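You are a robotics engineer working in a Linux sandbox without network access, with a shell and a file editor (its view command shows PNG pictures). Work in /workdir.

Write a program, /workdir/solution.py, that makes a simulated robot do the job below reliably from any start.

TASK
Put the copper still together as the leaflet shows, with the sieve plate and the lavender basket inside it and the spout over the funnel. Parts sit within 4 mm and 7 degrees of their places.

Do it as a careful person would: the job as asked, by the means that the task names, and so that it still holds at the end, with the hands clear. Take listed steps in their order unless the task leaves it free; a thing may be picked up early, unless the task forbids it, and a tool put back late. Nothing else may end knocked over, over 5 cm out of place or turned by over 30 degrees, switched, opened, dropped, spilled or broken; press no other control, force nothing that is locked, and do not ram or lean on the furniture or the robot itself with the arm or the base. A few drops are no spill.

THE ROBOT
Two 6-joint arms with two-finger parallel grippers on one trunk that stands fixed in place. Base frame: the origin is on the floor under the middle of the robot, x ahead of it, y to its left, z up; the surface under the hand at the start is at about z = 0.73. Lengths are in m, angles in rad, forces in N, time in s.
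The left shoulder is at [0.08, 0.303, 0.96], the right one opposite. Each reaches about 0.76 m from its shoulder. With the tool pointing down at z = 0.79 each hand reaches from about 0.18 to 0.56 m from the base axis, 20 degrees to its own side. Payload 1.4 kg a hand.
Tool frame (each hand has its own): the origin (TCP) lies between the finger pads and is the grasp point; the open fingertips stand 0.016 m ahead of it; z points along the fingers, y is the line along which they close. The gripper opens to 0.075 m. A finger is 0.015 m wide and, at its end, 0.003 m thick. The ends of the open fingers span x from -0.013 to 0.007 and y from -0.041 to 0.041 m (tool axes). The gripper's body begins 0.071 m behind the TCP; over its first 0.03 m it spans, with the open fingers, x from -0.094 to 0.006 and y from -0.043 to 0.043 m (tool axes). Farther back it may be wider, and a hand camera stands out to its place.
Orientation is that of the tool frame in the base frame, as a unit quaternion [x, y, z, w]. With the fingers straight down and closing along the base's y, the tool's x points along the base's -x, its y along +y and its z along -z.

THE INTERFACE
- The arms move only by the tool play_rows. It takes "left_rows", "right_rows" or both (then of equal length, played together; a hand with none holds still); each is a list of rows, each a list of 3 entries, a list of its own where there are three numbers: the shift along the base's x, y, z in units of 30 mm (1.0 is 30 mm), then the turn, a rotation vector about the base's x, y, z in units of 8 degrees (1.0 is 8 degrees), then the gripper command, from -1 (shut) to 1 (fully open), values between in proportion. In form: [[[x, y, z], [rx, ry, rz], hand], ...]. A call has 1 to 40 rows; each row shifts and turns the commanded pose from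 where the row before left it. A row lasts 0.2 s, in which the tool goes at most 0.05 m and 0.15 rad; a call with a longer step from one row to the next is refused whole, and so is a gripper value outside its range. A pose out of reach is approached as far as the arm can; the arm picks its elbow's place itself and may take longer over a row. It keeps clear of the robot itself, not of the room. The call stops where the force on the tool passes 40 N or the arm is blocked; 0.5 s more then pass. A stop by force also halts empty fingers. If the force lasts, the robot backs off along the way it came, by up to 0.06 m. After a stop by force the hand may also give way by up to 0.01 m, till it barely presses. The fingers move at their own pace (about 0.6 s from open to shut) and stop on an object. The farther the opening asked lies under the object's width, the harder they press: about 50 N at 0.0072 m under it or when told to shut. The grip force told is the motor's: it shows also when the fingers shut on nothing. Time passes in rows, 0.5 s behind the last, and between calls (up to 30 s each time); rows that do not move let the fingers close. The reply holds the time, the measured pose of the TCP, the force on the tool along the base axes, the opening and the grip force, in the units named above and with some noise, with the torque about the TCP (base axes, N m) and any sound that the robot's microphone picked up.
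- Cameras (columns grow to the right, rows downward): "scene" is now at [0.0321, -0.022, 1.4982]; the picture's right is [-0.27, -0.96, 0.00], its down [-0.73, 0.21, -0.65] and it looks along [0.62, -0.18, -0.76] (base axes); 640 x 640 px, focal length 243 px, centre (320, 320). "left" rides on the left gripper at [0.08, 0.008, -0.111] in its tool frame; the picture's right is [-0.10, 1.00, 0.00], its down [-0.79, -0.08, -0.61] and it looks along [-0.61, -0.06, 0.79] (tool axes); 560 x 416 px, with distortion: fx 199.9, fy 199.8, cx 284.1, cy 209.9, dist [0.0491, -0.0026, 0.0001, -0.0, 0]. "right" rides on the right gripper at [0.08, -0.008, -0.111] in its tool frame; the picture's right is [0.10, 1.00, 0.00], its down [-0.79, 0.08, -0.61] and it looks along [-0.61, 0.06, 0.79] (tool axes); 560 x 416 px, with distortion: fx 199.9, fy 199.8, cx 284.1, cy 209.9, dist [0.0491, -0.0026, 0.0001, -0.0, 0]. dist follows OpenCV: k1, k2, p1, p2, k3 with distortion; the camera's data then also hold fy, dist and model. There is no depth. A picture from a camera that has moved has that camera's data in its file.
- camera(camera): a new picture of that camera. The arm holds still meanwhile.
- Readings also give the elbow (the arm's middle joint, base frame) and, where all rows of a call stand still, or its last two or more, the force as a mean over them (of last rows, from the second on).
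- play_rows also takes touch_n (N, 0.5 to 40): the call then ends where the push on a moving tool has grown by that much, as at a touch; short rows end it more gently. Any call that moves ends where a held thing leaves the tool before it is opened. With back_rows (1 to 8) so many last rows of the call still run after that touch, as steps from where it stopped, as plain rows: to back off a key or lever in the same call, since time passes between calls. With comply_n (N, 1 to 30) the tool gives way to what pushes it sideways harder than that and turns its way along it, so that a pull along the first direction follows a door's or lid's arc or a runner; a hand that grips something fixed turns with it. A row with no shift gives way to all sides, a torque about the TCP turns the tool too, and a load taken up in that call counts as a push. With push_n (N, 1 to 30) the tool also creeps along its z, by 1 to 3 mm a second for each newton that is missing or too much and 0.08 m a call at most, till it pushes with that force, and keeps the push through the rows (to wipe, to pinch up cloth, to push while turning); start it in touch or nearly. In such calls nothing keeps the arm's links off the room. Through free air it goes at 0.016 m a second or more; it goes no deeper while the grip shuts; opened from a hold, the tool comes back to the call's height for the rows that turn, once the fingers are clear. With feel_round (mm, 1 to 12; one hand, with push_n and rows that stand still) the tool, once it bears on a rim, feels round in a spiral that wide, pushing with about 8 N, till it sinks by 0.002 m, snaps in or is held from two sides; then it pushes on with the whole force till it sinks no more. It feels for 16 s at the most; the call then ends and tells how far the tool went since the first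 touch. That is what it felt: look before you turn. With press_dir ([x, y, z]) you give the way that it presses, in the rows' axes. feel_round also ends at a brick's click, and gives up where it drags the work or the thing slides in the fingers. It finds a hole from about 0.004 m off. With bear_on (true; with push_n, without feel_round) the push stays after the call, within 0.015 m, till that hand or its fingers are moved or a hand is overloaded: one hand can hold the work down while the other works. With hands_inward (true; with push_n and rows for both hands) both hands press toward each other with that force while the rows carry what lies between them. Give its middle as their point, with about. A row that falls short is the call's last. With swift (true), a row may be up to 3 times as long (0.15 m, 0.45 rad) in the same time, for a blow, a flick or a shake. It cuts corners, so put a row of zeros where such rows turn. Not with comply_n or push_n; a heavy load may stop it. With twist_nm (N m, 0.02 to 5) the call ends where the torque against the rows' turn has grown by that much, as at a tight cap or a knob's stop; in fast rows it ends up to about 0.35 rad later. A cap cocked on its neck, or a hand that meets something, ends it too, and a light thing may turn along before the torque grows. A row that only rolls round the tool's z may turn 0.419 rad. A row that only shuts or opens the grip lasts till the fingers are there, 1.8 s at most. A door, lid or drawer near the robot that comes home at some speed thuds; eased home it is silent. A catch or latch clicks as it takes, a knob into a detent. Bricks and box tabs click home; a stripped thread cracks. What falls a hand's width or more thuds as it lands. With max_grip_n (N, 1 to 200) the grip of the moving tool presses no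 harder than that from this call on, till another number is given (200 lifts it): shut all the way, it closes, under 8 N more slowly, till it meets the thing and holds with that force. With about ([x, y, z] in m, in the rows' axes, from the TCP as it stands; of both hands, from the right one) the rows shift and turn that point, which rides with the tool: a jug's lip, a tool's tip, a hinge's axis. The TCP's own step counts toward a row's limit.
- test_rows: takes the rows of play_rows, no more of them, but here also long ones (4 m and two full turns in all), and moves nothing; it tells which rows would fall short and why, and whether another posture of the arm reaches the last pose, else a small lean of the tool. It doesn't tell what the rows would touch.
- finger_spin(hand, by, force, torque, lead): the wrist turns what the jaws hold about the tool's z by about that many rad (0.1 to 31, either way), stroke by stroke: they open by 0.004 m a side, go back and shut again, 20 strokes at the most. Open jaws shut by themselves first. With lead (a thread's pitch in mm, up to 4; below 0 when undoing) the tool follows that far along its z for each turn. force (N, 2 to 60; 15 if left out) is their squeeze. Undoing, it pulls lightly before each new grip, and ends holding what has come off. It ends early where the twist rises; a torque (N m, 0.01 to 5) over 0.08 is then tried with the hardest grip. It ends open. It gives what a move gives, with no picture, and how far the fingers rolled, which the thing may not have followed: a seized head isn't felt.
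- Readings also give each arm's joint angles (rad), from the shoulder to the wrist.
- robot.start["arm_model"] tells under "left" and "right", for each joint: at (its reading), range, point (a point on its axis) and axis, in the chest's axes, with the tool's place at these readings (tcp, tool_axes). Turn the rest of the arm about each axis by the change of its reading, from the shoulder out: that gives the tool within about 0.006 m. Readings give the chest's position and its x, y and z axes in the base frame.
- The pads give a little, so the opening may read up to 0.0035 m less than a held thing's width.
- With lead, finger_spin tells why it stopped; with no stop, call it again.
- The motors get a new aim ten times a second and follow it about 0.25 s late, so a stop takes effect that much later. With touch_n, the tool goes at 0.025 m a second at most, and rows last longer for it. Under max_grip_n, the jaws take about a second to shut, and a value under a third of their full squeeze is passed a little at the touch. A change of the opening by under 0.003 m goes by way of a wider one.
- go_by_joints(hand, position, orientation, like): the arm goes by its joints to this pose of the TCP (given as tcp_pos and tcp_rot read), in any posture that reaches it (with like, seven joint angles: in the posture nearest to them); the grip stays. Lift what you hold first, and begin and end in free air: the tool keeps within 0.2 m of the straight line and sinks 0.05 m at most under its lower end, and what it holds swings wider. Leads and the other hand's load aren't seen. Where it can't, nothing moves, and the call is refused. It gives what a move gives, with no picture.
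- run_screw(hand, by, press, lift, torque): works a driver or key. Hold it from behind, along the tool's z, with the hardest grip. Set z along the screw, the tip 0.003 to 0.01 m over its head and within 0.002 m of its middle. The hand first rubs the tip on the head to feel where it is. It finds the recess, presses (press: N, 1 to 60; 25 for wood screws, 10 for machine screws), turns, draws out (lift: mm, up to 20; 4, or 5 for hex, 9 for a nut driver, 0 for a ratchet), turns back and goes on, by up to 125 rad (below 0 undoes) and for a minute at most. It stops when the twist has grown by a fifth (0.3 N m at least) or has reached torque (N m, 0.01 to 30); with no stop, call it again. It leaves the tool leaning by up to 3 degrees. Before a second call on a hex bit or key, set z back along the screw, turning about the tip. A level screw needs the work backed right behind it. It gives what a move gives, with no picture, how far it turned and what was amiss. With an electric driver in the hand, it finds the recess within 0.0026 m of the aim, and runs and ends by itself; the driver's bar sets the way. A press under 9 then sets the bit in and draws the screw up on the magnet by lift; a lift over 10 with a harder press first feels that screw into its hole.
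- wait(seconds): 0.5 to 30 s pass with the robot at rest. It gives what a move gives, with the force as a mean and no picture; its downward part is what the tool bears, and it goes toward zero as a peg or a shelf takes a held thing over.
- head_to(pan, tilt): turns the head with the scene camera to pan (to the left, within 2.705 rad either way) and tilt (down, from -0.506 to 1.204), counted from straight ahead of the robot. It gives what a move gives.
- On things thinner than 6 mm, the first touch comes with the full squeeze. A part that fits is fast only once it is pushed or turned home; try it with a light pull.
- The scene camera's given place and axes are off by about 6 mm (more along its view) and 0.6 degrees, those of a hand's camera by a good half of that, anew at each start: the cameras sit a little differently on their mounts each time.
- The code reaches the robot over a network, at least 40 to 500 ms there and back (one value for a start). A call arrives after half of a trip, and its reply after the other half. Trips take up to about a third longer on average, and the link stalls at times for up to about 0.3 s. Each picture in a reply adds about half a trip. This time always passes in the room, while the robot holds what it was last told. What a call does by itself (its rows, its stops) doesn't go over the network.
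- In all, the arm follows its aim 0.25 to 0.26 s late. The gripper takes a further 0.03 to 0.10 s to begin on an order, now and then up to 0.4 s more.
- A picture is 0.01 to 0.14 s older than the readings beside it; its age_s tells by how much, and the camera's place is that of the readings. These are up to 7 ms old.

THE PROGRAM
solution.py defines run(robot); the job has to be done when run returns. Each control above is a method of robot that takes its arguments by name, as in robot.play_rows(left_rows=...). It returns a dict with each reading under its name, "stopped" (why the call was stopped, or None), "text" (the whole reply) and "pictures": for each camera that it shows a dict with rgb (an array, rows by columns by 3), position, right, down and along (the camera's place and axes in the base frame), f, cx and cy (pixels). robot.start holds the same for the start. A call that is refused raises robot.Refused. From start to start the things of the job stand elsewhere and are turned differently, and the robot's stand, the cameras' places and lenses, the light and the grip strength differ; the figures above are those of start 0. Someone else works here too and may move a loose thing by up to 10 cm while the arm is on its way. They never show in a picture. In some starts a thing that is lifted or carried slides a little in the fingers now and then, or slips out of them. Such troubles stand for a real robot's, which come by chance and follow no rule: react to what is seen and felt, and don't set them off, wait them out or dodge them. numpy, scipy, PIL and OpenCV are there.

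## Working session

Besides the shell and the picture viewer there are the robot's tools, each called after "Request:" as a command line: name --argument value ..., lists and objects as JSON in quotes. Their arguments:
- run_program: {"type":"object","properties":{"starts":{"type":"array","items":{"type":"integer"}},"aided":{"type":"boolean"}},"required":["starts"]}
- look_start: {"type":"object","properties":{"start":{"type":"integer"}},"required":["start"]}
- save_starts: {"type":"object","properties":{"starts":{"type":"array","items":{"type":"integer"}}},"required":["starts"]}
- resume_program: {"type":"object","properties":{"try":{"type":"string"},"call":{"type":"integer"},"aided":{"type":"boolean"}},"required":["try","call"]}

Start 0 reads:
t: 0.0
left_tcp_pos: [0.3152, 0.3477, 0.9449]
left_tcp_rot: [-0.001, 1.0, 0.005, -0.002]
left_contact_force: [-0.1, -0.3, 0.7]
left_moment: [-0.01, 0.04, 0.0]
left_grip_width: 0.075
left_grip_force: 0.0
left_joint angles: [-0.152, 0.129, 0.0, 1.829, 1.185, 1.583, -0.15]
left_elbow: [0.1129, 0.3082, 1.222]
right_tcp_pos: [0.2709, -0.3261, 1.0305]
right_tcp_rot: [-0.002, 1.0, 0.002, -0.001]
right_contact_force: [0.0, 0.1, -0.4]
right_moment: [-0.01, 0.02, -0.01]
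right_grip_width: 0.075
right_grip_force: 0.0
right_joint angles: [-0.103, -0.042, 0.0, 1.665, 1.52, 1.567, -0.108]
right_elbow: [0.0691, -0.301, 1.224]
chest position: [-0.0, -0.0001, 0.96]
chest axes: [[1.0, 0.0, 0.0], [0.0, 1.0, 0.0], [0.0, 0.0, 1.0]]
head pan, tilt: [-0.274, 0.866]
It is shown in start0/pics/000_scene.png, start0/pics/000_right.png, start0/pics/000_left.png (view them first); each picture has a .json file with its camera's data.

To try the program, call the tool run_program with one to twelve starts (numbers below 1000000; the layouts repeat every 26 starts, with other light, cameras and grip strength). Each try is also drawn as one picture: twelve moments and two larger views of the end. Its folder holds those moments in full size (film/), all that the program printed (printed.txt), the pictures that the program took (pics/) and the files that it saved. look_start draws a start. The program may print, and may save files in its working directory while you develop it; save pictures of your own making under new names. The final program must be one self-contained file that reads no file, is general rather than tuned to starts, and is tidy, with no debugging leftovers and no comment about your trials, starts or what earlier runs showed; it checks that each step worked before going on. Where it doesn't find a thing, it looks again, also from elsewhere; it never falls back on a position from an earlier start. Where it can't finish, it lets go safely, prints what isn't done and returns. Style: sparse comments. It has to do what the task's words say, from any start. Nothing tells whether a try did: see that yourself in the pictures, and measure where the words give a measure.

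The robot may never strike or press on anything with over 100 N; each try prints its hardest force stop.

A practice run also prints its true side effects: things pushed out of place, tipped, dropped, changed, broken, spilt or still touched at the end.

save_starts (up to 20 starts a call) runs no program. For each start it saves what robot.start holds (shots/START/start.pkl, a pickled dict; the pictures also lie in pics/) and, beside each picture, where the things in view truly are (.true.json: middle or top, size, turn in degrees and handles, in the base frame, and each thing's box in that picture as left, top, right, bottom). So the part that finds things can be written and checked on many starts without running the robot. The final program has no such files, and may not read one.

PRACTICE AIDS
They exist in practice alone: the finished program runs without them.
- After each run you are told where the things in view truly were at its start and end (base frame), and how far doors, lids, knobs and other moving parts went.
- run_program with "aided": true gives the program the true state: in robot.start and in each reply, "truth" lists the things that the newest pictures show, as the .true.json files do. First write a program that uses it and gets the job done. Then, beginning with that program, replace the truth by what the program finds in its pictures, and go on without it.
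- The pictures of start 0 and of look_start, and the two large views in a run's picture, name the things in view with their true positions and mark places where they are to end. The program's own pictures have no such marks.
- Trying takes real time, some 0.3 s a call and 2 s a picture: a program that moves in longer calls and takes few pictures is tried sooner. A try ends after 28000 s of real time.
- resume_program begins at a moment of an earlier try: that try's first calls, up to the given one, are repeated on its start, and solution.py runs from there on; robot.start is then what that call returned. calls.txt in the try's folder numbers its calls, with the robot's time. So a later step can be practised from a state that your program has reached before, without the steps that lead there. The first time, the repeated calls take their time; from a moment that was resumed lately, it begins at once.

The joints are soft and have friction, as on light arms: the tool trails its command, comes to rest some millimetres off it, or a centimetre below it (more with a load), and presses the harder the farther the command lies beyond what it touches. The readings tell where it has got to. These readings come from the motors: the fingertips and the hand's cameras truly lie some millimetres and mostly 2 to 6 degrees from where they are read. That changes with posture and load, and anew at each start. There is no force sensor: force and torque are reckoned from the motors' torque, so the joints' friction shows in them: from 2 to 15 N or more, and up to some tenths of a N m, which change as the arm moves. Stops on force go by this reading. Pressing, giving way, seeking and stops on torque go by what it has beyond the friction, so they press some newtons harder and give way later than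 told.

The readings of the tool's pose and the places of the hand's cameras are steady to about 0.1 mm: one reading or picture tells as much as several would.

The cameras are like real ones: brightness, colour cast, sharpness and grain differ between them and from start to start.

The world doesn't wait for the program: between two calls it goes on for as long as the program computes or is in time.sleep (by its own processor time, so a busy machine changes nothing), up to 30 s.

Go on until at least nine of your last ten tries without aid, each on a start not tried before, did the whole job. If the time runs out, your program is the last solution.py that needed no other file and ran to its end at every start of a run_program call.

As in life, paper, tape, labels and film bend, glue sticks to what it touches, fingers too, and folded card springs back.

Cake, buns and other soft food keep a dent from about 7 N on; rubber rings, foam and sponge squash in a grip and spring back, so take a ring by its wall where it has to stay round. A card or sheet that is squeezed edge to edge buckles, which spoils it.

```bash
cd /workdir; ls -laR . | head -50; cat start0/pics/*.json; nproc; free -g; python3 -c "import cv2, scipy, numpy, sys; print(cv2.__version__, scipy.__version__, numpy.__version__, sys.version)"; pip list 2>/dev/null
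```

```text
.:
total 16
drwxr-xr-x  4 agent agent 4096 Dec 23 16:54 .
drwxr-xr-x 22 root  root  4096 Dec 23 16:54 ..
drwxr-xr-x  2 agent agent 4096 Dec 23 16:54 pics
drwxr-xr-x  3 agent agent 4096 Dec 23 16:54 start0

./pics:
total 8
drwxr-xr-x 2 agent agent 4096 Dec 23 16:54 .
drwxr-xr-x 4 agent agent 4096 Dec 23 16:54 ..

./start0:
total 12
drwxr-xr-x 3 agent agent 4096 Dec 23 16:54 .
drwxr-xr-x 4 agent agent 4096 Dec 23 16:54 ..
drwxr-xr-x 2 agent agent 4096 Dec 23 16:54 pics

./start0/pics:
total 1240
drwxr-xr-x 2 agent agent   4096 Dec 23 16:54 .
drwxr-xr-x 3 agent agent   4096 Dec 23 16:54 ..
-rw-r--r-- 1 agent agent    275 Jan  1  1970 000_left.json
-rw-r--r-- 1 agent agent 304825 Jan  1  1970 000_left.png
-rw-r--r-- 1 agent agent    273 Jan  1  1970 000_right.json
-rw-r--r-- 1 agent agent 299810 Jan  1  1970 000_right.png
-rw-r--r-- 1 agent agent    199 Jan  1  1970 000_scene.json
-rw-r--r-- 1 agent agent 637411 Jan  1  1970 000_scene.png
{"position": [0.2357, 0.3548, 1.0566], "right": [0.0951, 0.9954, 0.0096], "down": [0.7907, -0.0814, 0.6067], "along": [0.6048, -0.0502, -0.7949], "f": 199.9, "cx": 284.1, "cy": 209.9, "fy": 199.8, "dist": [0.0491, -0.0026, 0.0001, -0.0, 0], "model": "radial", "age_s": 0.029}{"position": [0.1896, -0.3354, 1.1421], "right": [-0.1034, 0.9946, 0.0033], "down": [0.7887, 0.08, 0.6096], "along": [0.6061, 0.0657, -0.7927], "f": 199.9, "cx": 284.1, "cy": 209.9, "fy": 199.8, "dist": [0.0491, -0.0026, 0.0001, -0.0, 0], "model": "radial", "age_s": 0.028}{"position": [0.0321, -0.022, 1.4982], "right": [-0.2711, -0.9625, 0.0], "down": [-0.7328, 0.2064, -0.6484], "along": [0.6241, -0.1758, -0.7613], "f": 242.6, "cx": 320.0, "cy": 320.0, "age_s": 0.035}2
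               total        used        free      shared  buff/cache   available
Mem:               3           0           3           0           0           3
Swap:              0           0           0
4.12.0 1.16.1 2.3.5 3.13.15 (main, Aug  5 2026, 12:25:43) [GCC 15.3.0]
```

View /workdir/start0/pics/000_scene.png

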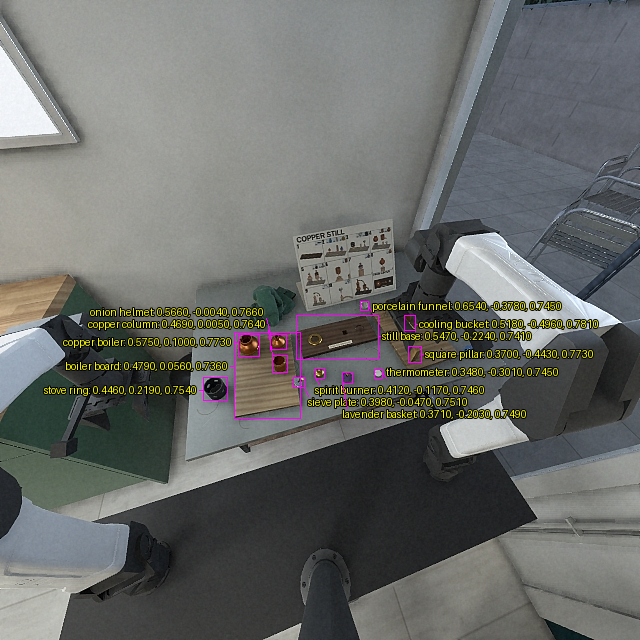

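View /workdir/start0/pics/000_right.png

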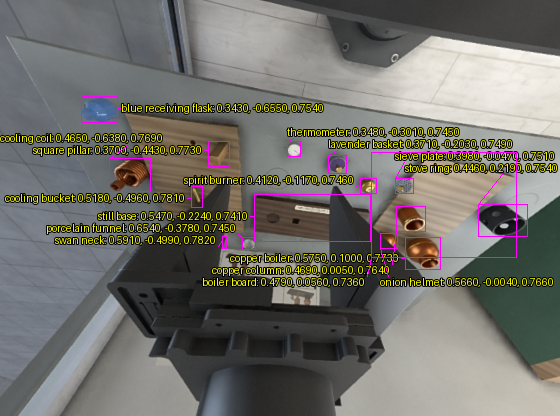

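View /workdir/start0/pics/000_left.png

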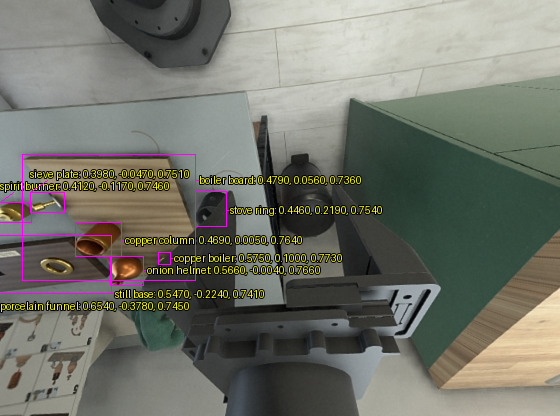

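Request:
save_starts --starts '[0,1,2,3,4,5,6,7,8,9,10,11,12]'

```text
shots/0: start.pkl, pics/000_scene.true.json, pics/000_right.true.json, pics/000_left.true.json
shots/1: start.pkl, pics/000_scene.true.json, pics/000_right.true.json, pics/000_left.true.json
shots/2: start.pkl, pics/000_scene.true.json, pics/000_right.true.json, pics/000_left.true.json
shots/3: start.pkl, pics/000_scene.true.json, pics/000_right.true.json, pics/000_left.true.json
shots/4: start.pkl, pics/000_scene.true.json, pics/000_right.true.json, pics/000_left.true.json
shots/5: start.pkl, pics/000_scene.true.json, pics/000_right.true.json, pics/000_left.true.json
shots/6: start.pkl, pics/000_scene.true.json, pics/000_right.true.json, pics/000_left.true.json
shots/7: start.pkl, pics/000_scene.true.json, pics/000_right.true.json, pics/000_left.true.json
shots/8: start.pkl, pics/000_scene.true.json, pics/000_right.true.json, pics/000_left.true.json
shots/9: start.pkl, pics/000_scene.true.json, pics/000_right.true.json, pics/000_left.true.json
shots/10: start.pkl, pics/000_scene.true.json, pics/000_right.true.json, pics/000_left.true.json
shots/11: start.pkl, pics/000_scene.true.json, pics/000_right.true.json, pics/000_left.true.json
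shots/12: start.pkl, pics/000_scene.true.json, pics/000_right.true.json, pics/000_left.true.json
```

Request:
look_start --start 1

```text
t: 0.0
left_tcp_pos: [0.2739, -0.001, 0.9499]
left_tcp_rot: [0.002, 1.0, -0.002, 0.003]
left_contact_force: [-0.2, -0.1, 0.1]
left_moment: [0.04, -0.01, -0.01]
left_grip_width: 0.075
left_grip_force: 0.2
left_joint angles: [0.864, 0.483, 0.0, 1.342, 1.311, 1.574, 0.86]
left_elbow: [0.1531, 0.1921, 1.194]
right_tcp_pos: [0.3102, -0.4111, 0.9483]
right_tcp_rot: [-0.004, 1.0, 0.003, 0.0]
right_contact_force: [-0.7, 0.8, 0.3]
right_moment: [0.02, -0.02, -0.05]
right_grip_width: 0.075
right_grip_force: 0.0
right_joint angles: [-0.363, 0.169, 0.0, 1.766, 1.208, 1.566, -0.37]
right_elbow: [0.12, -0.3229, 1.2199]
chest position: [0.0, 0.0002, 0.9598]
chest axes: [[1.0, 0.0, 0.0], [0.0, 1.0, 0.0], [0.0, 0.0, 1.0]]
head pan, tilt: [-0.412, 1.044]
pictures: runs/002_start1/pics/000_scene.png, runs/002_start1/pics/000_right.png, runs/002_start1/pics/000_left.png
```

```bash
cd /workdir; ls -R shots/0 runs; cat shots/0/pics/000_scene.true.json; echo; cat shots/0/pics/000_right.true.json; python3 -c "
import pickle
d=pickle.load(open('shots/0/start.pkl','rb'))
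for k,v in d.items():
    if k=='pictures':
        for c,p in v.items(): print(c,{a:(b.shape if hasattr(b,'shape') and b.ndim>1 else b) for a,b in p.items()})
    else: print(k,v)
"
```

```text
runs:
002_start1

runs/002_start1:
pics

runs/002_start1/pics:
000_left.json
000_left.png
000_right.json
000_right.png
000_scene.json
000_scene.png

shots/0:
pics
start.pkl

shots/0/pics:
000_left.json
000_left.png
000_left.true.json
000_right.json
000_right.png
000_right.true.json
000_scene.json
000_scene.png
000_scene.true.json
{"time_s": 0.0, "things": [{"name": "still base", "centre": [0.547, -0.224, 0.741], "size": [0.29, 0.12, 0.022], "yaw": -89.0, "tilt": 0, "foot_top_z": [0.73, 0.752], "box": [296, 315, 378, 359]}, {"name": "spirit burner", "centre": [0.412, -0.117, 0.746], "size": [0.03, 0.03, 0.032], "yaw": -32.0, "tilt": 0, "foot_top_z": [0.73, 0.762], "box": [315, 368, 324, 378]}, {"name": "stove ring", "centre": [0.446, 0.219, 0.754], "size": [0.058, 0.057, 0.048], "yaw": -94.0, "tilt": 0, "foot_top_z": [0.73, 0.778], "box": [203, 377, 227, 400]}, {"name": "copper boiler", "centre": [0.575, 0.1, 0.773], "size": [0.074, 0.074, 0.07], "yaw": -95.0, "tilt": 0, "foot_top_z": [0.738, 0.808], "box": [238, 334, 259, 356]}, {"name": "sieve plate", "centre": [0.398, -0.047, 0.751], "size": [0.034, 0.034, 0.027], "yaw": 150.0, "tilt": 41, "foot_top_z": [0.725, 0.776], "box": [293, 377, 304, 387]}, {"name": "copper column", "centre": [0.469, 0.005, 0.764], "size": [0.043, 0.043, 0.052], "yaw": -95.0, "tilt": 0, "foot_top_z": [0.738, 0.79], "box": [272, 355, 287, 372]}, {"name": "lavender basket", "centre": [0.371, -0.203, 0.749], "size": [0.034, 0.034, 0.038], "yaw": -60.0, "tilt": 0, "foot_top_z": [0.73, 0.768], "box": [342, 372, 352, 383]}, {"name": "onion helmet", "centre":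 [0.566, -0.004, 0.766], "size": [0.056, 0.056, 0.056], "yaw": -95.0, "tilt": 0, "foot_top_z": [0.738, 0.794], "box": [270, 334, 286, 349]}, {"name": "square pillar", "centre": [0.37, -0.443, 0.773], "size": [0.018, 0.018, 0.078], "yaw": -87.0, "tilt": 0, "foot_top_z": [0.734, 0.812], "box": [408, 346, 421, 362]}, {"name": "blue receiving flask", "centre": [0.343, -0.655, 0.754], "size": [0.034, 0.034, 0.048], "yaw": -134.0, "tilt": 0, "foot_top_z": [0.73, 0.778]}, {"name": "porcelain funnel", "centre": [0.654, -0.378, 0.745], "size": [0.034, 0.034, 0.03], "yaw": 126.0, "tilt": 0, "foot_top_z": [0.73, 0.76], "box": [360, 301, 368, 310]}, {"name": "cooling bucket", "centre": [0.518, -0.496, 0.781], "size": [0.094, 0.057, 0.07], "yaw": -166.0, "tilt": 0, "foot_top_z": [0.746, 0.816], "box": [404, 315, 415, 330]}, {"name": "cooling coil", "centre": [0.465, -0.638, 0.769], "size": [0.05, 0.05, 0.078], "yaw": 104.0, "tilt": 0, "foot_top_z": [0.73, 0.808]}, {"name": "swan neck", "centre": [0.591, -0.499, 0.782], "size": [0.137, 0.018, 0.091], "yaw": -87.0, "tilt": 0, "foot_top_z": [0.737, 0.828]}, {"name": "thermometer", "centre": [0.348, -0.301, 0.745], "size": [0.026, 0.026, 0.031], "yaw": -158.0, "tilt": 0, "foot_top_z": [0.73, 0.761], "box": [374, 369, 382, 378]}, {"name": "boiler board", "centre": [0.479, 0.056, 0.736], "size": [0.2, 0.29, 0.012], "yaw": -95.0, "tilt": 0, "foot_top_z": [0.73, 0.742], "box": [234, 332, 300, 418]}]}
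{"time_s": 0.0, "things": [{"name": "still base", "centre": [0.547, -0.224, 0.741], "size": [0.29, 0.12, 0.022], "yaw": -89.0, "tilt": 0, "foot_top_z": [0.73, 0.752], "box": [254, 194, 370, 241]}, {"name": "spirit burner", "centre": [0.412, -0.117, 0.746], "size": [0.03, 0.03, 0.032], "yaw": -32.0, "tilt": 0, "foot_top_z": [0.73, 0.762], "box": [360, 178, 376, 193]}, {"name": "stove ring", "centre": [0.446, 0.219, 0.754], "size": [0.058, 0.057, 0.048], "yaw": -94.0, "tilt": 0, "foot_top_z": [0.73, 0.778], "box": [478, 204, 527, 236]}, {"name": "copper boiler", "centre": [0.575, 0.1, 0.773], "size": [0.074, 0.074, 0.07], "yaw": -95.0, "tilt": 0, "foot_top_z": [0.738, 0.808], "box": [405, 237, 440, 269]}, {"name": "sieve plate", "centre": [0.398, -0.047, 0.751], "size": [0.034, 0.034, 0.027], "yaw": 150.0, "tilt": 41, "foot_top_z": [0.725, 0.776], "box": [395, 178, 413, 193]}, {"name": "copper column", "centre": [0.469, 0.005, 0.764], "size": [0.043, 0.043, 0.052], "yaw": -95.0, "tilt": 0, "foot_top_z": [0.738, 0.79], "box": [396, 206, 425, 231]}, {"name": "lavender basket", "centre": [0.371, -0.203, 0.749], "size": [0.034, 0.034, 0.038], "yaw": -60.0, "tilt": 0, "foot_top_z": [0.73, 0.768], "box": [328, 155, 346, 173]}, {"name": "onion helmet", "centre": [0.566, -0.004, 0.766], "size": [0.056, 0.056, 0.056], "yaw": -95.0, "tilt": 0, "foot_top_z": [0.738, 0.794], "box": [380, 233, 397, 248]}, {"name": "square pillar", "centre": [0.37, -0.443, 0.773], "size": [0.018, 0.018, 0.078], "yaw": -87.0, "tilt": 0, "foot_top_z": [0.734, 0.812], "box": [208, 141, 229, 166]}, {"name": "blue receiving flask", "centre": [0.343, -0.655, 0.754], "size": [0.034, 0.034, 0.048], "yaw": -134.0, "tilt": 0, "foot_top_z": [0.73, 0.778], "box": [81, 96, 117, 122]}, {"name": "porcelain funnel", "centre":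 [0.654, -0.378, 0.745], "size": [0.034, 0.034, 0.03], "yaw": 126.0, "tilt": 0, "foot_top_z": [0.73, 0.76], "box": [242, 237, 255, 249]}, {"name": "cooling bucket", "centre": [0.518, -0.496, 0.781], "size": [0.094, 0.057, 0.07], "yaw": -166.0, "tilt": 0, "foot_top_z": [0.746, 0.816], "box": [191, 186, 202, 207]}, {"name": "cooling coil", "centre": [0.465, -0.638, 0.769], "size": [0.05, 0.05, 0.078], "yaw": 104.0, "tilt": 0, "foot_top_z": [0.73, 0.808], "box": [109, 158, 150, 191]}, {"name": "swan neck", "centre": [0.591, -0.499, 0.782], "size": [0.137, 0.018, 0.091], "yaw": -87.0, "tilt": 0, "foot_top_z": [0.737, 0.828], "box": [222, 236, 226, 248]}, {"name": "thermometer", "centre": [0.348, -0.301, 0.745], "size": [0.026, 0.026, 0.031], "yaw": -158.0, "tilt": 0, "foot_top_z": [0.73, 0.761], "box": [287, 141, 300, 156]}, {"name": "boiler board", "centre": [0.479, 0.056, 0.736], "size": [0.2, 0.29, 0.012], "yaw": -95.0, "tilt": 0, "foot_top_z": [0.73, 0.742], "box": [371, 152, 516, 257]}]}stopped None
text t: 0.0
left_tcp_pos: [0.3152, 0.3477, 0.9449]
left_tcp_rot: [-0.001, 1.0, 0.005, -0.002]
left_contact_force: [-0.1, -0.3, 0.7]
left_moment: [-0.01, 0.04, 0.0]
left_grip_width: 0.075
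left_grip_force: 0.0
left_joint angles: [-0.152, 0.129, 0.0, 1.829, 1.185, 1.583, -0.15]
left_elbow: [0.1129, 0.3082, 1.222]
right_tcp_pos: [0.2709, -0.3261, 1.0305]
right_tcp_rot: [-0.002, 1.0, 0.002, -0.001]
right_contact_force: [0.0, 0.1, -0.4]
right_moment: [-0.01, 0.02, -0.01]
right_grip_width: 0.075
right_grip_force: 0.0
right_joint angles: [-0.103, -0.042, 0.0, 1.665, 1.52, 1.567, -0.108]
right_elbow: [0.0691, -0.301, 1.224]
chest position: [-0.0, -0.0001, 0.96]
chest axes: [[1.0, 0.0, 0.0], [0.0, 1.0, 0.0], [0.0, 0.0, 1.0]]
head pan, tilt: [-0.274, 0.866]
t 0.0
left_tcp_pos [0.3152, 0.3477, 0.9449]
left_tcp_rot [-0.001, 1.0, 0.005, -0.002]
left_contact_force [-0.1, -0.3, 0.7]
left_moment [-0.01, 0.04, 0.0]
left_grip_width 0.075
left_grip_force 0.0
left_joint angles [-0.152, 0.129, 0.0, 1.829, 1.185, 1.583, -0.15]
left_elbow [0.1129, 0.3082, 1.222]
right_tcp_pos [0.2709, -0.3261, 1.0305]
right_tcp_rot [-0.002, 1.0, 0.002, -0.001]
right_contact_force [0.0, 0.1, -0.4]
right_moment [-0.01, 0.02, -0.01]
right_grip_width 0.075
right_grip_force 0.0
right_joint angles [-0.103, -0.042, 0.0, 1.665, 1.52, 1.567, -0.108]
right_elbow [0.0691, -0.301, 1.224]
chest position [-0.0, -0.0001, 0.96]
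chest axes [[1.0, 0.0, 0.0], [0.0, 1.0, 0.0], [0.0, 0.0, 1.0]]
head pan, tilt [-0.274, 0.866]
scene {'position': array([ 0.0321, -0.022 ,  1.4982]), 'right': array([-0.2711, -0.9625,  0.    ]), 'down': array([-0.7328,  0.2064, -0.6484]), 'along': array([ 0.6241, -0.1758, -0.7613]), 'f': 242.6, 'cx': 320.0, 'cy': 320.0, 'age_s': 0.035, 'rgb': (640, 640, 3)}
right {'position': array([ 0.1896, -0.3354,  1.1421]), 'right': array([-0.1034,  0.9946,  0.0033]), 'down': array([0.7887, 0.08  , 0.6096]), 'along': array([ 0.6061,  0.0657, -0.7927]), 'f': 199.9, 'cx': 284.1, 'cy': 209.9, 'fy': 199.8, 'dist': array([ 0.0491, -0.0026,  0.0001, -0.    ,  0.    ]), 'model': 'radial', 'age_s': 0.028, 'rgb': (416, 560, 3)}
left {'position': array([0.2357, 0.3548, 1.0566]), 'right': array([0.0951, 0.9954, 0.0096]), 'down': array([ 0.7907, -0.0814,  0.6067]), 'along': array([ 0.6048, -0.0502, -0.7949]), 'f': 199.9, 'cx': 284.1, 'cy': 209.9, 'fy': 199.8, 'dist': array([ 0.0491, -0.0026,  0.0001, -0.    ,  0.    ]), 'model': 'radial', 'age_s': 0.029, 'rgb': (416, 560, 3)}
arm_model {'left': {'at': [-0.15202, 0.12933, 0.0, 1.82893, 1.18525, 1.58232, -0.14975], 'range': [[-2.58309, 3.01942], [-1.53589, 2.05949], [0.0, 0.0], [0.03491, 3.05433], [-1.53589, 1.53589], [0.03491, 3.10669], [-2.05949, 2.05949]], 'point': [[0.06, 0.3, -0.0409], [0.0798, 0.303, 0.0], [0.0798, 0.303, 0.0], [0.1134, 0.3082, 0.2618], [0.3601, 0.346, 0.2248], [0.399, 0.3519, 0.1507], [0.3598, 0.3464, 0.1155]], 'axis': [[0.0, 0.0, -1.0], [-0.1515, 0.9885, 0.0], [0.0, 0.0, 0.0], [-0.1515, 0.9885, 0.0], [-0.1515, 0.9885, 0.0], [0.9885, 0.1515, -0.0018], [0.0035, -0.0112, 0.9999]], 'slides': [False, False, False, False, False, False, False], 'tcp': [0.3153, 0.3477, -0.0153], 'tool_axes': [[-1.0, -0.0024, 0.0035], [-0.0023, 0.9999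, 0.0112], [-0.0035, 0.0112, -0.9999]]}, 'right': {'at': [-0.10263, -0.04259, 0.0, 1.66574, 1.52018, 1.56713, -0.10856], 'range': [[-2.58309, 3.01942], [-1.53589, 2.05949], [0.0, 0.0], [0.03491, 3.05433], [-1.53589, 1.53589], [0.03491, 3.10669], [-2.05949, 2.05949]], 'point': [[0.06, -0.3, -0.0409], [0.0799, -0.302, 0.0], [0.0799, -0.302, 0.0], [0.0687, -0.3009, 0.2638], [0.3152, -0.3262, 0.3109], [0.3544, -0.3303, 0.2368], [0.315, -0.3261, 0.2016]], 'axis': [[0.0, 0.0, 1.0], [0.1024, 0.9947, 0.0], [0.0, 0.0, 0.0], [0.1024, 0.9947, 0.0], [0.1024, 0.9947, 0.0], [-0.9947, 0.1024, 0.0018], [-0.0014, 0.0039, -1.0]], 'slides': [False, False, False, False, False, False, False], 'tcp': [0.2709, -0.3259, 0.0706], 'tool_axes': [[-1.0, -0.0059, 0.0014], [-0.0059, 1.0, 0.0039], [-0.0014, 0.0039, -1.0]]}}
```

View /workdir/runs/002_start1/pics/000_scene.png

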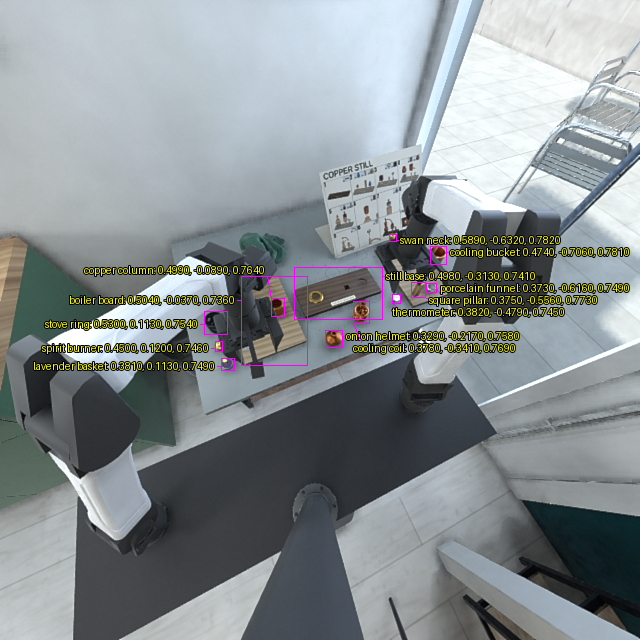

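```bash
cd /workdir; cat > lay.py <<'E'
import json,sys,glob
for s in sorted(int(p.split('/')[1]) for p in glob.glob('shots/*')):
    T={}
    for c in ['scene','left','right']:
        for t in json.load(open(f'shots/{s}/pics/000_{c}.true.json'))['things']: T[t['name']]=t
    print('start',s)
    for n,t in sorted(T.items()):
        print('  %-22s'%n,t['centre'],t['size'],t['yaw'],t['tilt'],t['foot_top_z'],{k:v for k,v in t.items() if k not in('name','centre','size','yaw','tilt','foot_top_z','box')})
E
python3 lay.py
python3 -c "
from PIL import Image
im=Image.open('shots/0/pics/000_scene.png').crop((180,200,460,440)).resize((1400,1200),Image.LANCZOS);im.save('/tmp/a.png')
im=Image.open('shots/0/pics/000_right.png').resize((1680,1248),Image.LANCZOS);im.save('/tmp/b.png')
"
```

```text
start 0
  blue receiving flask   [0.343, -0.655, 0.754] [0.034, 0.034, 0.048] -134.0 0 [0.73, 0.778] {}
  boiler board           [0.479, 0.056, 0.736] [0.2, 0.29, 0.012] -95.0 0 [0.73, 0.742] {}
  cooling bucket         [0.518, -0.496, 0.781] [0.094, 0.057, 0.07] -166.0 0 [0.746, 0.816] {}
  cooling coil           [0.465, -0.638, 0.769] [0.05, 0.05, 0.078] 104.0 0 [0.73, 0.808] {}
  copper boiler          [0.575, 0.1, 0.773] [0.074, 0.074, 0.07] -95.0 0 [0.738, 0.808] {}
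  copper column          [0.469, 0.005, 0.764] [0.043, 0.043, 0.052] -95.0 0 [0.738, 0.79] {}
  lavender basket        [0.371, -0.203, 0.749] [0.034, 0.034, 0.038] -60.0 0 [0.73, 0.768] {}
  onion helmet           [0.566, -0.004, 0.766] [0.056, 0.056, 0.056] -95.0 0 [0.738, 0.794] {}
  porcelain funnel       [0.654, -0.378, 0.745] [0.034, 0.034, 0.03] 126.0 0 [0.73, 0.76] {}
  sieve plate            [0.398, -0.047, 0.751] [0.034, 0.034, 0.027] 150.0 41 [0.725, 0.776] {}
  spirit burner          [0.412, -0.117, 0.746] [0.03, 0.03, 0.032] -32.0 0 [0.73, 0.762] {}
  square pillar          [0.37, -0.443, 0.773] [0.018, 0.018, 0.078] -87.0 0 [0.734, 0.812] {}
  still base             [0.547, -0.224, 0.741] [0.29, 0.12, 0.022] -89.0 0 [0.73, 0.752] {}
  stove ring             [0.446, 0.219, 0.754] [0.058, 0.057, 0.048] -94.0 0 [0.73, 0.778] {}
  swan neck              [0.591, -0.499, 0.782] [0.137, 0.018, 0.091] -87.0 0 [0.737, 0.828] {}
  thermometer            [0.348, -0.301, 0.745] [0.026, 0.026, 0.031] -158.0 0 [0.73, 0.761] {}
start 1
  blue receiving flask   [0.487, -0.597, 0.77] [0.034, 0.034, 0.048] -144.0 0 [0.746, 0.794] {}
  boiler board           [0.504, -0.037, 0.736] [0.2, 0.29, 0.012] -90.0 0 [0.73, 0.742] {}
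  cooling bucket         [0.474, -0.706, 0.781] [0.094, 0.057, 0.07] -69.0 0 [0.746, 0.816] {}
  cooling coil           [0.378, -0.341, 0.769] [0.05, 0.05, 0.078] 124.0 0 [0.73, 0.808] {}
  copper boiler          [0.596, 0.015, 0.773] [0.074, 0.074, 0.07] -90.0 0 [0.738, 0.808] {}
  copper column          [0.499, -0.089, 0.764] [0.043, 0.043, 0.052] -90.0 0 [0.738, 0.79] {}
  lavender basket        [0.381, 0.113, 0.749] [0.034, 0.034, 0.038] 75.0 0 [0.73, 0.768] {}
  onion helmet           [0.329, -0.217, 0.758] [0.056, 0.056, 0.056] 23.0 0 [0.73, 0.786] {}
  porcelain funnel       [0.373, -0.616, 0.749] [0.034, 0.034, 0.03] -92.0 0 [0.734, 0.764] {}
  sieve plate            [0.417, 0.042, 0.755] [0.034, 0.034, 0.027] 102.0 0 [0.742, 0.769] {}
  spirit burner          [0.45, 0.12, 0.746] [0.03, 0.03, 0.032] 97.0 0 [0.73, 0.762] {}
  square pillar          [0.375, -0.556, 0.773] [0.018, 0.018, 0.078] -92.0 0 [0.734, 0.812] {}
  still base             [0.498, -0.313, 0.741] [0.29, 0.12, 0.022] -91.0 0 [0.73, 0.752] {}
  stove ring             [0.53, 0.113, 0.754] [0.058, 0.057, 0.048] 12.0 0 [0.73, 0.778] {}
  swan neck              [0.589, -0.632, 0.782] [0.137, 0.018, 0.091] -92.0 0 [0.737, 0.828] {}
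  thermometer            [0.382, -0.479, 0.745] [0.026, 0.026, 0.031] 15.0 0 [0.73, 0.761] {}
start 2
  blue receiving flask   [0.323, -0.273, 0.754] [0.034, 0.034, 0.048] 104.0 0 [0.73, 0.778] {}
  boiler board           [0.401, 0.122, 0.736] [0.2, 0.29, 0.012] -95.0 0 [0.73, 0.742] {}
  cooling bucket         [0.404, -0.506, 0.781] [0.094, 0.057, 0.07] 93.0 0 [0.746, 0.816] {}
  cooling coil           [0.592, -0.334, 0.775] [0.05, 0.05, 0.078] -87.0 26 [0.725, 0.826] {}
  copper boiler          [0.539, 0.29, 0.765] [0.074, 0.074, 0.07] 81.0 0 [0.73, 0.8] {}
  copper column          [0.602, -0.031, 0.756] [0.043, 0.043, 0.052] 115.0 0 [0.73, 0.782] {}
  lavender basket        [0.36, -0.175, 0.749] [0.034, 0.034, 0.038] 139.0 0 [0.73, 0.768] {}
  onion helmet           [0.489, 0.062, 0.766] [0.056, 0.056, 0.056] -95.0 0 [0.738, 0.794] {}
  porcelain funnel       [0.595, -0.512, 0.745] [0.034, 0.034, 0.03] 21.0 0 [0.73, 0.76] {}
  sieve plate            [0.298, 0.036, 0.755] [0.034, 0.034, 0.027] 27.0 0 [0.742, 0.769] {}
  spirit burner          [0.355, 0.092, 0.758] [0.03, 0.03, 0.032] -150.0 0 [0.742, 0.774] {}
  square pillar          [0.33, -0.39, 0.773] [0.018, 0.018, 0.078] -90.0 0 [0.734, 0.812] {}
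  still base             [0.462, -0.161, 0.741] [0.29, 0.12, 0.022] -89.0 0 [0.73, 0.752] {}
  stove ring             [0.352, 0.264, 0.754] [0.058, 0.057, 0.048] 59.0 0 [0.73, 0.778] {}
  swan neck              [0.547, -0.46, 0.782] [0.137, 0.018, 0.091] -90.0 0 [0.737, 0.828] {}
  thermometer            [0.29, -0.352, 0.745] [0.026, 0.026, 0.031] -3.0 0 [0.73, 0.761] {}
start 3
  blue receiving flask   [0.627, -0.27, 0.747] [0.034, 0.034, 0.048] -94.0 90 [0.723, 0.77] {}
  cooler board           [0.435, -0.26, 0.766] [0.2, 0.29, 0.072] -90.0 0 [0.73, 0.802] {}
  cooling bucket         [0.449, -0.305, 0.781] [0.094, 0.057, 0.07] -112.0 0 [0.746, 0.816] {}
  cooling coil           [0.304, -0.394, 0.775] [0.05, 0.05, 0.078] 9.0 22 [0.728, 0.822] {}
  copper boiler          [0.639, 0.45, 0.765] [0.074, 0.074, 0.07] -94.0 0 [0.73, 0.8] {}
  copper column          [0.274, 0.12, 0.756] [0.043, 0.043, 0.052] 60.0 0 [0.73, 0.782] {}
  lavender basket        [0.6, 0.05, 0.749] [0.034, 0.034, 0.038] -150.0 0 [0.73, 0.768] {}
  onion helmet           [0.556, 0.122, 0.758] [0.056, 0.056, 0.056] -171.0 0 [0.73, 0.786] {}
  porcelain funnel       [0.33, -0.25, 0.749] [0.034, 0.034, 0.03] -90.0 0 [0.734, 0.764] {}
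  sieve plate            [0.346, 0.069, 0.743] [0.034, 0.034, 0.027] 0.0 0 [0.73, 0.757] {}
  spirit burner          [0.611, 0.26, 0.745] [0.03, 0.03, 0.032] -83.0 90 [0.725, 0.765] {}
  square pillar          [0.33, -0.19, 0.773] [0.018, 0.018, 0.078] -90.0 0 [0.734, 0.812] {}
  still base             [0.455, -0.068, 0.741] [0.29, 0.12, 0.022] -5.0 0 [0.73, 0.752] {}
  stove ring             [0.308, 0.45, 0.754] [0.058, 0.057, 0.048] -176.0 0 [0.73, 0.778] {}
  swan neck              [0.547, -0.26, 0.782] [0.137, 0.018, 0.091] -90.0 0 [0.737, 0.828] {}
  thermometer            [0.37, -0.413, 0.745] [0.026, 0.026, 0.031] 150.0 0 [0.73, 0.761] {}
start 4
  blue receiving flask   [0.356, -0.56, 0.754] [0.034, 0.034, 0.048] -163.0 0 [0.73, 0.778] {}
  cooler board           [0.483, -0.413, 0.766] [0.2, 0.29, 0.072] -92.0 0 [0.73, 0.802] {}
  cooling bucket         [0.455, -0.472, 0.781] [0.094, 0.057, 0.07] -126.0 0 [0.746, 0.816] {}
  cooling coil           [0.445, -0.263, 0.769] [0.05, 0.05, 0.078] 0.0 0 [0.73, 0.808] {}
  copper boiler          [0.621, 0.29, 0.768] [0.074, 0.074, 0.07] 36.0 7 [0.727, 0.808] {}
  copper column          [0.48, 0.108, 0.764] [0.043, 0.043, 0.052] -90.0 0 [0.738, 0.79] {}
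  lavender basket        [0.465, 0.196, 0.761] [0.034, 0.034, 0.038] 75.0 0 [0.742, 0.78] {}
  onion helmet           [0.577, 0.108, 0.766] [0.056, 0.056, 0.056] -90.0 0 [0.738, 0.794] {}
  porcelain funnel       [0.581, -0.258, 0.745] [0.034, 0.034, 0.03] -158.0 0 [0.73, 0.76] {}
  sieve plate            [0.352, 0.307, 0.743] [0.034, 0.034, 0.027] -147.0 0 [0.73, 0.757] {}
  spirit burner          [0.346, 0.217, 0.758] [0.03, 0.03, 0.032] 6.0 0 [0.742, 0.774] {}
  square pillar          [0.381, -0.338, 0.773] [0.018, 0.018, 0.078] -92.0 0 [0.734, 0.812] {}
  still base             [0.474, -0.093, 0.741] [0.29, 0.12, 0.022] -26.0 0 [0.73, 0.752] {}
  stove ring             [0.516, 0.304, 0.754] [0.058, 0.057, 0.048] 50.0 0 [0.73, 0.778] {}
  swan neck              [0.595, -0.417, 0.782] [0.137, 0.018, 0.091] -92.0 0 [0.737, 0.828] {}
  thermometer            [0.334, -0.245, 0.745] [0.026, 0.026, 0.031] -117.0 0 [0.73, 0.761] {}
start 5
  blue receiving flask   [0.472, -0.646, 0.754] [0.034, 0.034, 0.048] 140.0 0 [0.73, 0.778] {}
  boiler board           [0.471, 0.053, 0.736] [0.2, 0.29, 0.012] -91.0 0 [0.73, 0.742] {}
  cooler board           [0.482, -0.51, 0.766] [0.2, 0.29, 0.072] -90.0 0 [0.73, 0.802] {}
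  cooling bucket         [0.375, -0.242, 0.765] [0.094, 0.057, 0.07] 172.0 0 [0.73, 0.8] {}
  cooling coil           [0.446, -0.454, 0.785] [0.05, 0.05, 0.078] -111.0 0 [0.746, 0.824] {}
  copper boiler          [0.564, 0.104, 0.773] [0.074, 0.074, 0.07] -91.0 0 [0.738, 0.808] {}
  copper column          [0.662, 0.208, 0.756] [0.043, 0.043, 0.052] -131.0 0 [0.73, 0.782] {}
  lavender basket        [0.612, -0.025, 0.761] [0.034, 0.034, 0.038] -156.0 0 [0.742, 0.78] {}
  onion helmet           [0.447, 0.221, 0.758] [0.056, 0.056, 0.056] 82.0 0 [0.73, 0.786] {}
  porcelain funnel       [0.658, -0.215, 0.745] [0.034, 0.034, 0.03] 31.0 0 [0.73, 0.76] {}
  sieve plate            [0.489, 0.134, 0.755] [0.034, 0.034, 0.027] -170.0 0 [0.742, 0.769] {}
  spirit burner          [0.474, 0.001, 0.756] [0.03, 0.03, 0.032] -108.0 11 [0.737, 0.776] {}
  square pillar          [0.376, -0.44, 0.773] [0.018, 0.018, 0.078] -90.0 0 [0.734, 0.812] {}
  still base             [0.515, -0.225, 0.741] [0.29, 0.12, 0.022] -90.0 0 [0.73, 0.752] {}
  stove ring             [0.355, 0.203, 0.754] [0.058, 0.057, 0.048] -116.0 0 [0.73, 0.778] {}
  thermometer            [0.367, -0.319, 0.745] [0.026, 0.026, 0.031] -38.0 0 [0.73, 0.761] {}
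start 6
  blue receiving flask   [0.391, -0.335, 0.77] [0.034, 0.034, 0.048] -78.0 0 [0.746, 0.794] {}
  boiler board           [0.385, 0.16, 0.736] [0.2, 0.29, 0.012] -90.0 0 [0.73, 0.742] {}
  cooling bucket         [0.376, -0.547, 0.767] [0.094, 0.057, 0.07] -159.0 8 [0.729, 0.806] {}
  cooling coil           [0.296, -0.222, 0.769] [0.05, 0.05, 0.078] -41.0 0 [0.73, 0.808] {}
  copper boiler          [0.587, 0.258, 0.765] [0.074, 0.074, 0.07] -67.0 0 [0.73, 0.8] {}
  copper column          [0.528, -0.026, 0.756] [0.043, 0.043, 0.052] 10.0 0 [0.73, 0.782] {}
  lavender basket        [0.334, 0.287, 0.749] [0.034, 0.034, 0.038] -166.0 0 [0.73, 0.768] {}
  onion helmet           [0.477, 0.108, 0.766] [0.056, 0.056, 0.056] -90.0 0 [0.738, 0.794] {}
  porcelain funnel       [0.558, -0.488, 0.745] [0.034, 0.034, 0.03] 22.0 0 [0.73, 0.76] {}
  sieve plate            [0.314, 0.003, 0.743] [0.034, 0.034, 0.027] 119.0 0 [0.73, 0.757] {}
  spirit burner          [0.391, 0.127, 0.758] [0.03, 0.03, 0.032] 166.0 0 [0.742, 0.774] {}
  square pillar          [0.28, -0.34, 0.773] [0.018, 0.018, 0.078] -90.0 0 [0.734, 0.812] {}
  still base             [0.415, -0.125, 0.741] [0.29, 0.12, 0.022] -90.0 0 [0.73, 0.752] {}
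  stove ring             [0.308, 0.165, 0.766] [0.058, 0.057, 0.048] 167.0 0 [0.742, 0.79] {}
  swan neck              [0.497, -0.41, 0.782] [0.137, 0.018, 0.091] -90.0 0 [0.737, 0.828] {}
  thermometer            [0.23, -0.358, 0.745] [0.026, 0.026, 0.031] -56.0 0 [0.73, 0.761] {}
start 7
  blue receiving flask   [0.357, -0.232, 0.754] [0.034, 0.034, 0.048] 94.0 0 [0.73, 0.778] {}
  cooler board           [0.477, -0.438, 0.766] [0.2, 0.29, 0.072] -89.0 0 [0.73, 0.802] {}
  cooling bucket         [0.446, -0.553, 0.768] [0.094, 0.057, 0.07] 120.0 6 [0.729, 0.808] {}
  cooling coil           [0.335, -0.567, 0.769] [0.05, 0.05, 0.078] -3.0 0 [0.73, 0.808] {}
  copper boiler          [0.575, 0.197, 0.773] [0.074, 0.074, 0.07] -96.0 0 [0.738, 0.808] {}
  copper column          [0.603, 0.333, 0.756] [0.043, 0.043, 0.052] 17.0 0 [0.73, 0.782] {}
  lavender basket        [0.382, 0.203, 0.761] [0.034, 0.034, 0.038] 111.0 0 [0.742, 0.78] {}
  onion helmet           [0.564, 0.094, 0.766] [0.056, 0.056, 0.056] -96.0 0 [0.738, 0.794] {}
  porcelain funnel       [0.418, -0.225, 0.745] [0.034, 0.034, 0.03] -61.0 0 [0.73, 0.76] {}
  sieve plate            [0.341, -0.012, 0.743] [0.034, 0.034, 0.027] -131.0 0 [0.73, 0.757] {}
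  spirit burner          [0.469, 0.234, 0.758] [0.03, 0.03, 0.032] 89.0 0 [0.742, 0.774] {}
  square pillar          [0.37, -0.37, 0.773] [0.018, 0.018, 0.078] -89.0 0 [0.734, 0.812] {}
  still base             [0.532, -0.161, 0.741] [0.29, 0.12, 0.022] -84.0 0 [0.73, 0.752] {}
  stove ring             [0.394, 0.292, 0.76] [0.058, 0.057, 0.048] 83.0 13 [0.73, 0.79] {}
  swan neck              [0.589, -0.434, 0.782] [0.137, 0.018, 0.091] -89.0 0 [0.737, 0.828] {}
  thermometer            [0.645, -0.264, 0.745] [0.026, 0.026, 0.031] 179.0 0 [0.73, 0.761] {}
start 8
  blue receiving flask   [0.388, -0.297, 0.754] [0.034, 0.034, 0.048] -38.0 0 [0.73, 0.778] {}
  cooler board           [0.485, -0.61, 0.766] [0.2, 0.29, 0.072] -90.0 0 [0.73, 0.802] {}
  cooling bucket         [0.459, -0.645, 0.781] [0.094, 0.057, 0.07] -173.0 0 [0.746, 0.816] {}
  cooling coil           [0.36, -0.408, 0.769] [0.05, 0.05, 0.078] -157.0 0 [0.73, 0.808] {}
  copper boiler          [0.577, 0.012, 0.773] [0.074, 0.074, 0.07] -90.0 0 [0.738, 0.808] {}
  copper column          [0.715, 0.044, 0.756] [0.043, 0.043, 0.052] 95.0 0 [0.73, 0.782] {}
  lavender basket        [0.44, 0.094, 0.749] [0.034, 0.034, 0.038] 76.0 0 [0.73, 0.768] {}
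  onion helmet           [0.354, -0.192, 0.758] [0.056, 0.056, 0.056] -74.0 0 [0.73, 0.786] {}
  porcelain funnel       [0.324, -0.481, 0.745] [0.034, 0.034, 0.03] 27.0 0 [0.73, 0.76] {}
  sieve plate            [0.348, -0.024, 0.755] [0.034, 0.034, 0.027] 99.0 0 [0.742, 0.769] {}
  spirit burner          [0.41, -0.039, 0.758] [0.03, 0.03, 0.032] -66.0 0 [0.742, 0.774] {}
  square pillar          [0.38, -0.54, 0.773] [0.018, 0.018, 0.078] -90.0 0 [0.734, 0.812] {}
  still base             [0.541, -0.326, 0.741] [0.29, 0.12, 0.022] 76.0 0 [0.73, 0.752] {}
  stove ring             [0.559, 0.098, 0.754] [0.058, 0.057, 0.048] -74.0 0 [0.73, 0.778] {}
  swan neck              [0.597, -0.609, 0.782] [0.137, 0.018, 0.091] -90.0 0 [0.737, 0.828] {}
  thermometer            [0.483, -0.726, 0.745] [0.026, 0.026, 0.031] -60.0 0 [0.73, 0.761] {}
start 9
  blue receiving flask   [0.366, -0.224, 0.77] [0.034, 0.034, 0.048] -87.0 0 [0.746, 0.794] {}
  cooler board           [0.385, -0.31, 0.766] [0.2, 0.29, 0.072] -90.0 0 [0.73, 0.802] {}
  cooling bucket         [0.289, -0.335, 0.781] [0.094, 0.057, 0.07] -7.0 0 [0.746, 0.816] {}
  cooling coil           [0.417, -0.341, 0.785] [0.05, 0.05, 0.078] 12.0 0 [0.746, 0.824] {}
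  copper boiler          [0.477, 0.312, 0.773] [0.074, 0.074, 0.07] -90.0 0 [0.738, 0.808] {}
  copper column          [0.517, 0.402, 0.756] [0.043, 0.043, 0.052] 73.0 0 [0.73, 0.782] {}
  lavender basket        [0.489, 0.228, 0.761] [0.034, 0.034, 0.038] 114.0 0 [0.742, 0.78] {}
  onion helmet           [0.44, 0.139, 0.76] [0.056, 0.056, 0.056] -37.0 7 [0.727, 0.792] {}
  porcelain funnel       [0.353, -0.458, 0.745] [0.034, 0.034, 0.03] -39.0 0 [0.73, 0.76] {}
  sieve plate            [0.52, 0.149, 0.751] [0.034, 0.034, 0.027] 155.0 43 [0.725, 0.777] {}
  spirit burner          [0.314, 0.401, 0.742] [0.03, 0.03, 0.032] -160.0 131 [0.716, 0.769] {}
  square pillar          [0.28, -0.24, 0.773] [0.018, 0.018, 0.078] -90.0 0 [0.734, 0.812] {}
  still base             [0.388, -0.035, 0.741] [0.29, 0.12, 0.022] -27.0 0 [0.73, 0.752] {}
  stove ring             [0.349, 0.231, 0.766] [0.058, 0.057, 0.048] -85.0 0 [0.742, 0.79] {}
  swan neck              [0.497, -0.31, 0.782] [0.137, 0.018, 0.091] -90.0 0 [0.737, 0.828] {}
  thermometer            [0.46, -0.433, 0.745] [0.026, 0.026, 0.031] 16.0 0 [0.73, 0.761] {}
start 10
  blue receiving flask   [0.34, -0.594, 0.77] [0.034, 0.034, 0.048] 175.0 0 [0.746, 0.794] {}
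  boiler board           [0.435, 0.01, 0.736] [0.2, 0.29, 0.012] -90.0 0 [0.73, 0.742] {}
  cooling bucket         [0.342, -0.355, 0.765] [0.094, 0.057, 0.07] 115.0 0 [0.73, 0.8] {}
  cooling coil           [0.587, -0.29, 0.769] [0.05, 0.05, 0.078] -111.0 0 [0.73, 0.808] {}
  copper boiler          [0.635, 0.164, 0.765] [0.074, 0.074, 0.07] -67.0 0 [0.73, 0.8] {}
  copper column          [0.312, -0.23, 0.756] [0.043, 0.043, 0.052] -10.0 0 [0.73, 0.782] {}
  lavender basket        [0.337, 0.148, 0.749] [0.034, 0.034, 0.038] 30.0 0 [0.73, 0.768] {}
  onion helmet           [0.527, -0.042, 0.766] [0.056, 0.056, 0.056] -90.0 0 [0.738, 0.794] {}
  porcelain funnel       [0.594, -0.488, 0.745] [0.034, 0.034, 0.03] -170.0 0 [0.73, 0.76] {}
  sieve plate            [0.387, 0.013, 0.755] [0.034, 0.034, 0.027] 139.0 0 [0.742, 0.769] {}
  spirit burner          [0.344, -0.133, 0.746] [0.03, 0.03, 0.032] 70.0 0 [0.73, 0.762] {}
  square pillar          [0.33, -0.49, 0.773] [0.018, 0.018, 0.078] -90.0 0 [0.734, 0.812] {}
  still base             [0.465, -0.275, 0.741] [0.29, 0.12, 0.022] -90.0 0 [0.73, 0.752] {}
  stove ring             [0.421, 0.157, 0.754] [0.058, 0.057, 0.048] 60.0 0 [0.73, 0.778] {}
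  swan neck              [0.547, -0.56, 0.782] [0.137, 0.018, 0.091] -90.0 0 [0.737, 0.828] {}
  thermometer            [0.476, -0.454, 0.745] [0.026, 0.026, 0.031] 145.0 0 [0.73, 0.761] {}
start 11
  blue receiving flask   [0.21, -0.353, 0.77] [0.034, 0.034, 0.048] 97.0 0 [0.746, 0.794] {}
  boiler board           [0.335, 0.31, 0.736] [0.2, 0.29, 0.012] -90.0 0 [0.73, 0.742] {}
  cooling bucket         [0.363, -0.329, 0.781] [0.094, 0.057, 0.07] -177.0 0 [0.746, 0.816] {}
  cooling coil           [0.306, -0.242, 0.785] [0.05, 0.05, 0.078] 134.0 0 [0.746, 0.824] {}
  copper boiler          [0.427, 0.362, 0.773] [0.074, 0.074, 0.07] -90.0 0 [0.738, 0.808] {}
  copper column          [0.325, 0.452, 0.756] [0.043, 0.043, 0.052] -102.0 0 [0.73, 0.782] {}
  lavender basket        [0.485, 0.441, 0.749] [0.034, 0.034, 0.038] -165.0 0 [0.73, 0.768] {}
  onion helmet           [0.197, 0.125, 0.758] [0.056, 0.056, 0.056] 152.0 0 [0.73, 0.786] {}
  porcelain funnel       [0.182, -0.261, 0.745] [0.034, 0.034, 0.03] 92.0 0 [0.73, 0.76] {}
  sieve plate            [0.222, 0.014, 0.743] [0.034, 0.034, 0.027] -29.0 0 [0.73, 0.757] {}
  spirit burner          [0.27, 0.181, 0.746] [0.03, 0.03, 0.032] -169.0 0 [0.73, 0.762] {}
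  square pillar          [0.246, -0.192, 0.773] [0.018, 0.018, 0.078] -92.0 0 [0.734, 0.812] {}
  still base             [0.422, 0.018, 0.741] [0.29, 0.12, 0.022] 76.0 0 [0.73, 0.752] {}
  stove ring             [0.231, 0.263, 0.766] [0.058, 0.057, 0.048] -133.0 0 [0.742, 0.79] {}
  swan neck              [0.46, -0.27, 0.782] [0.137, 0.018, 0.091] -92.0 0 [0.737, 0.828] {}
  thermometer            [0.201, -0.103, 0.745] [0.026, 0.026, 0.031] 121.0 0 [0.73, 0.761] {}
start 12
  blue receiving flask   [0.292, -0.315, 0.754] [0.034, 0.034, 0.048] 16.0 0 [0.73, 0.778] {}
  cooler board           [0.435, -0.56, 0.766] [0.2, 0.29, 0.072] -90.0 0 [0.73, 0.802] {}
  cooling bucket         [0.474, -0.718, 0.751] [0.094, 0.057, 0.07] 20.0 90 [0.706, 0.797] {}
  cooling coil           [0.353, -0.419, 0.769] [0.05, 0.05, 0.078] -113.0 0 [0.73, 0.808] {}
  copper boiler          [0.416, 0.162, 0.765] [0.074, 0.074, 0.07] -77.0 0 [0.73, 0.8] {}
  copper column          [0.305, 0.165, 0.756] [0.043, 0.043, 0.052] -150.0 0 [0.73, 0.782] {}
  lavender basket        [0.52, 0.053, 0.759] [0.034, 0.034, 0.038] 89.0 8 [0.738, 0.78] {}
  onion helmet           [0.343, -0.217, 0.758] [0.056, 0.056, 0.056] 117.0 0 [0.73, 0.786] {}
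  porcelain funnel       [0.604, -0.658, 0.745] [0.034, 0.034, 0.03] 82.0 0 [0.73, 0.76] {}
  sieve plate            [0.338, -0.065, 0.755] [0.034, 0.034, 0.027] -34.0 0 [0.742, 0.769] {}
  spirit burner          [0.363, 0.065, 0.758] [0.03, 0.03, 0.032] -2.0 0 [0.742, 0.774] {}
  square pillar          [0.33, -0.49, 0.773] [0.018, 0.018, 0.078] -90.0 0 [0.734, 0.812] {}
  still base             [0.517, -0.292, 0.741] [0.29, 0.12, 0.022] -94.0 0 [0.73, 0.752] {}
  stove ring             [0.516, 0.13, 0.761] [0.058, 0.057, 0.048] -5.0 16 [0.729, 0.793] {}
  swan neck              [0.547, -0.559, 0.782] [0.137, 0.018, 0.091] -90.0 0 [0.737, 0.828] {}
  thermometer            [0.278, -0.421, 0.745] [0.026, 0.026, 0.031] 47.0 0 [0.73, 0.761] {}
```

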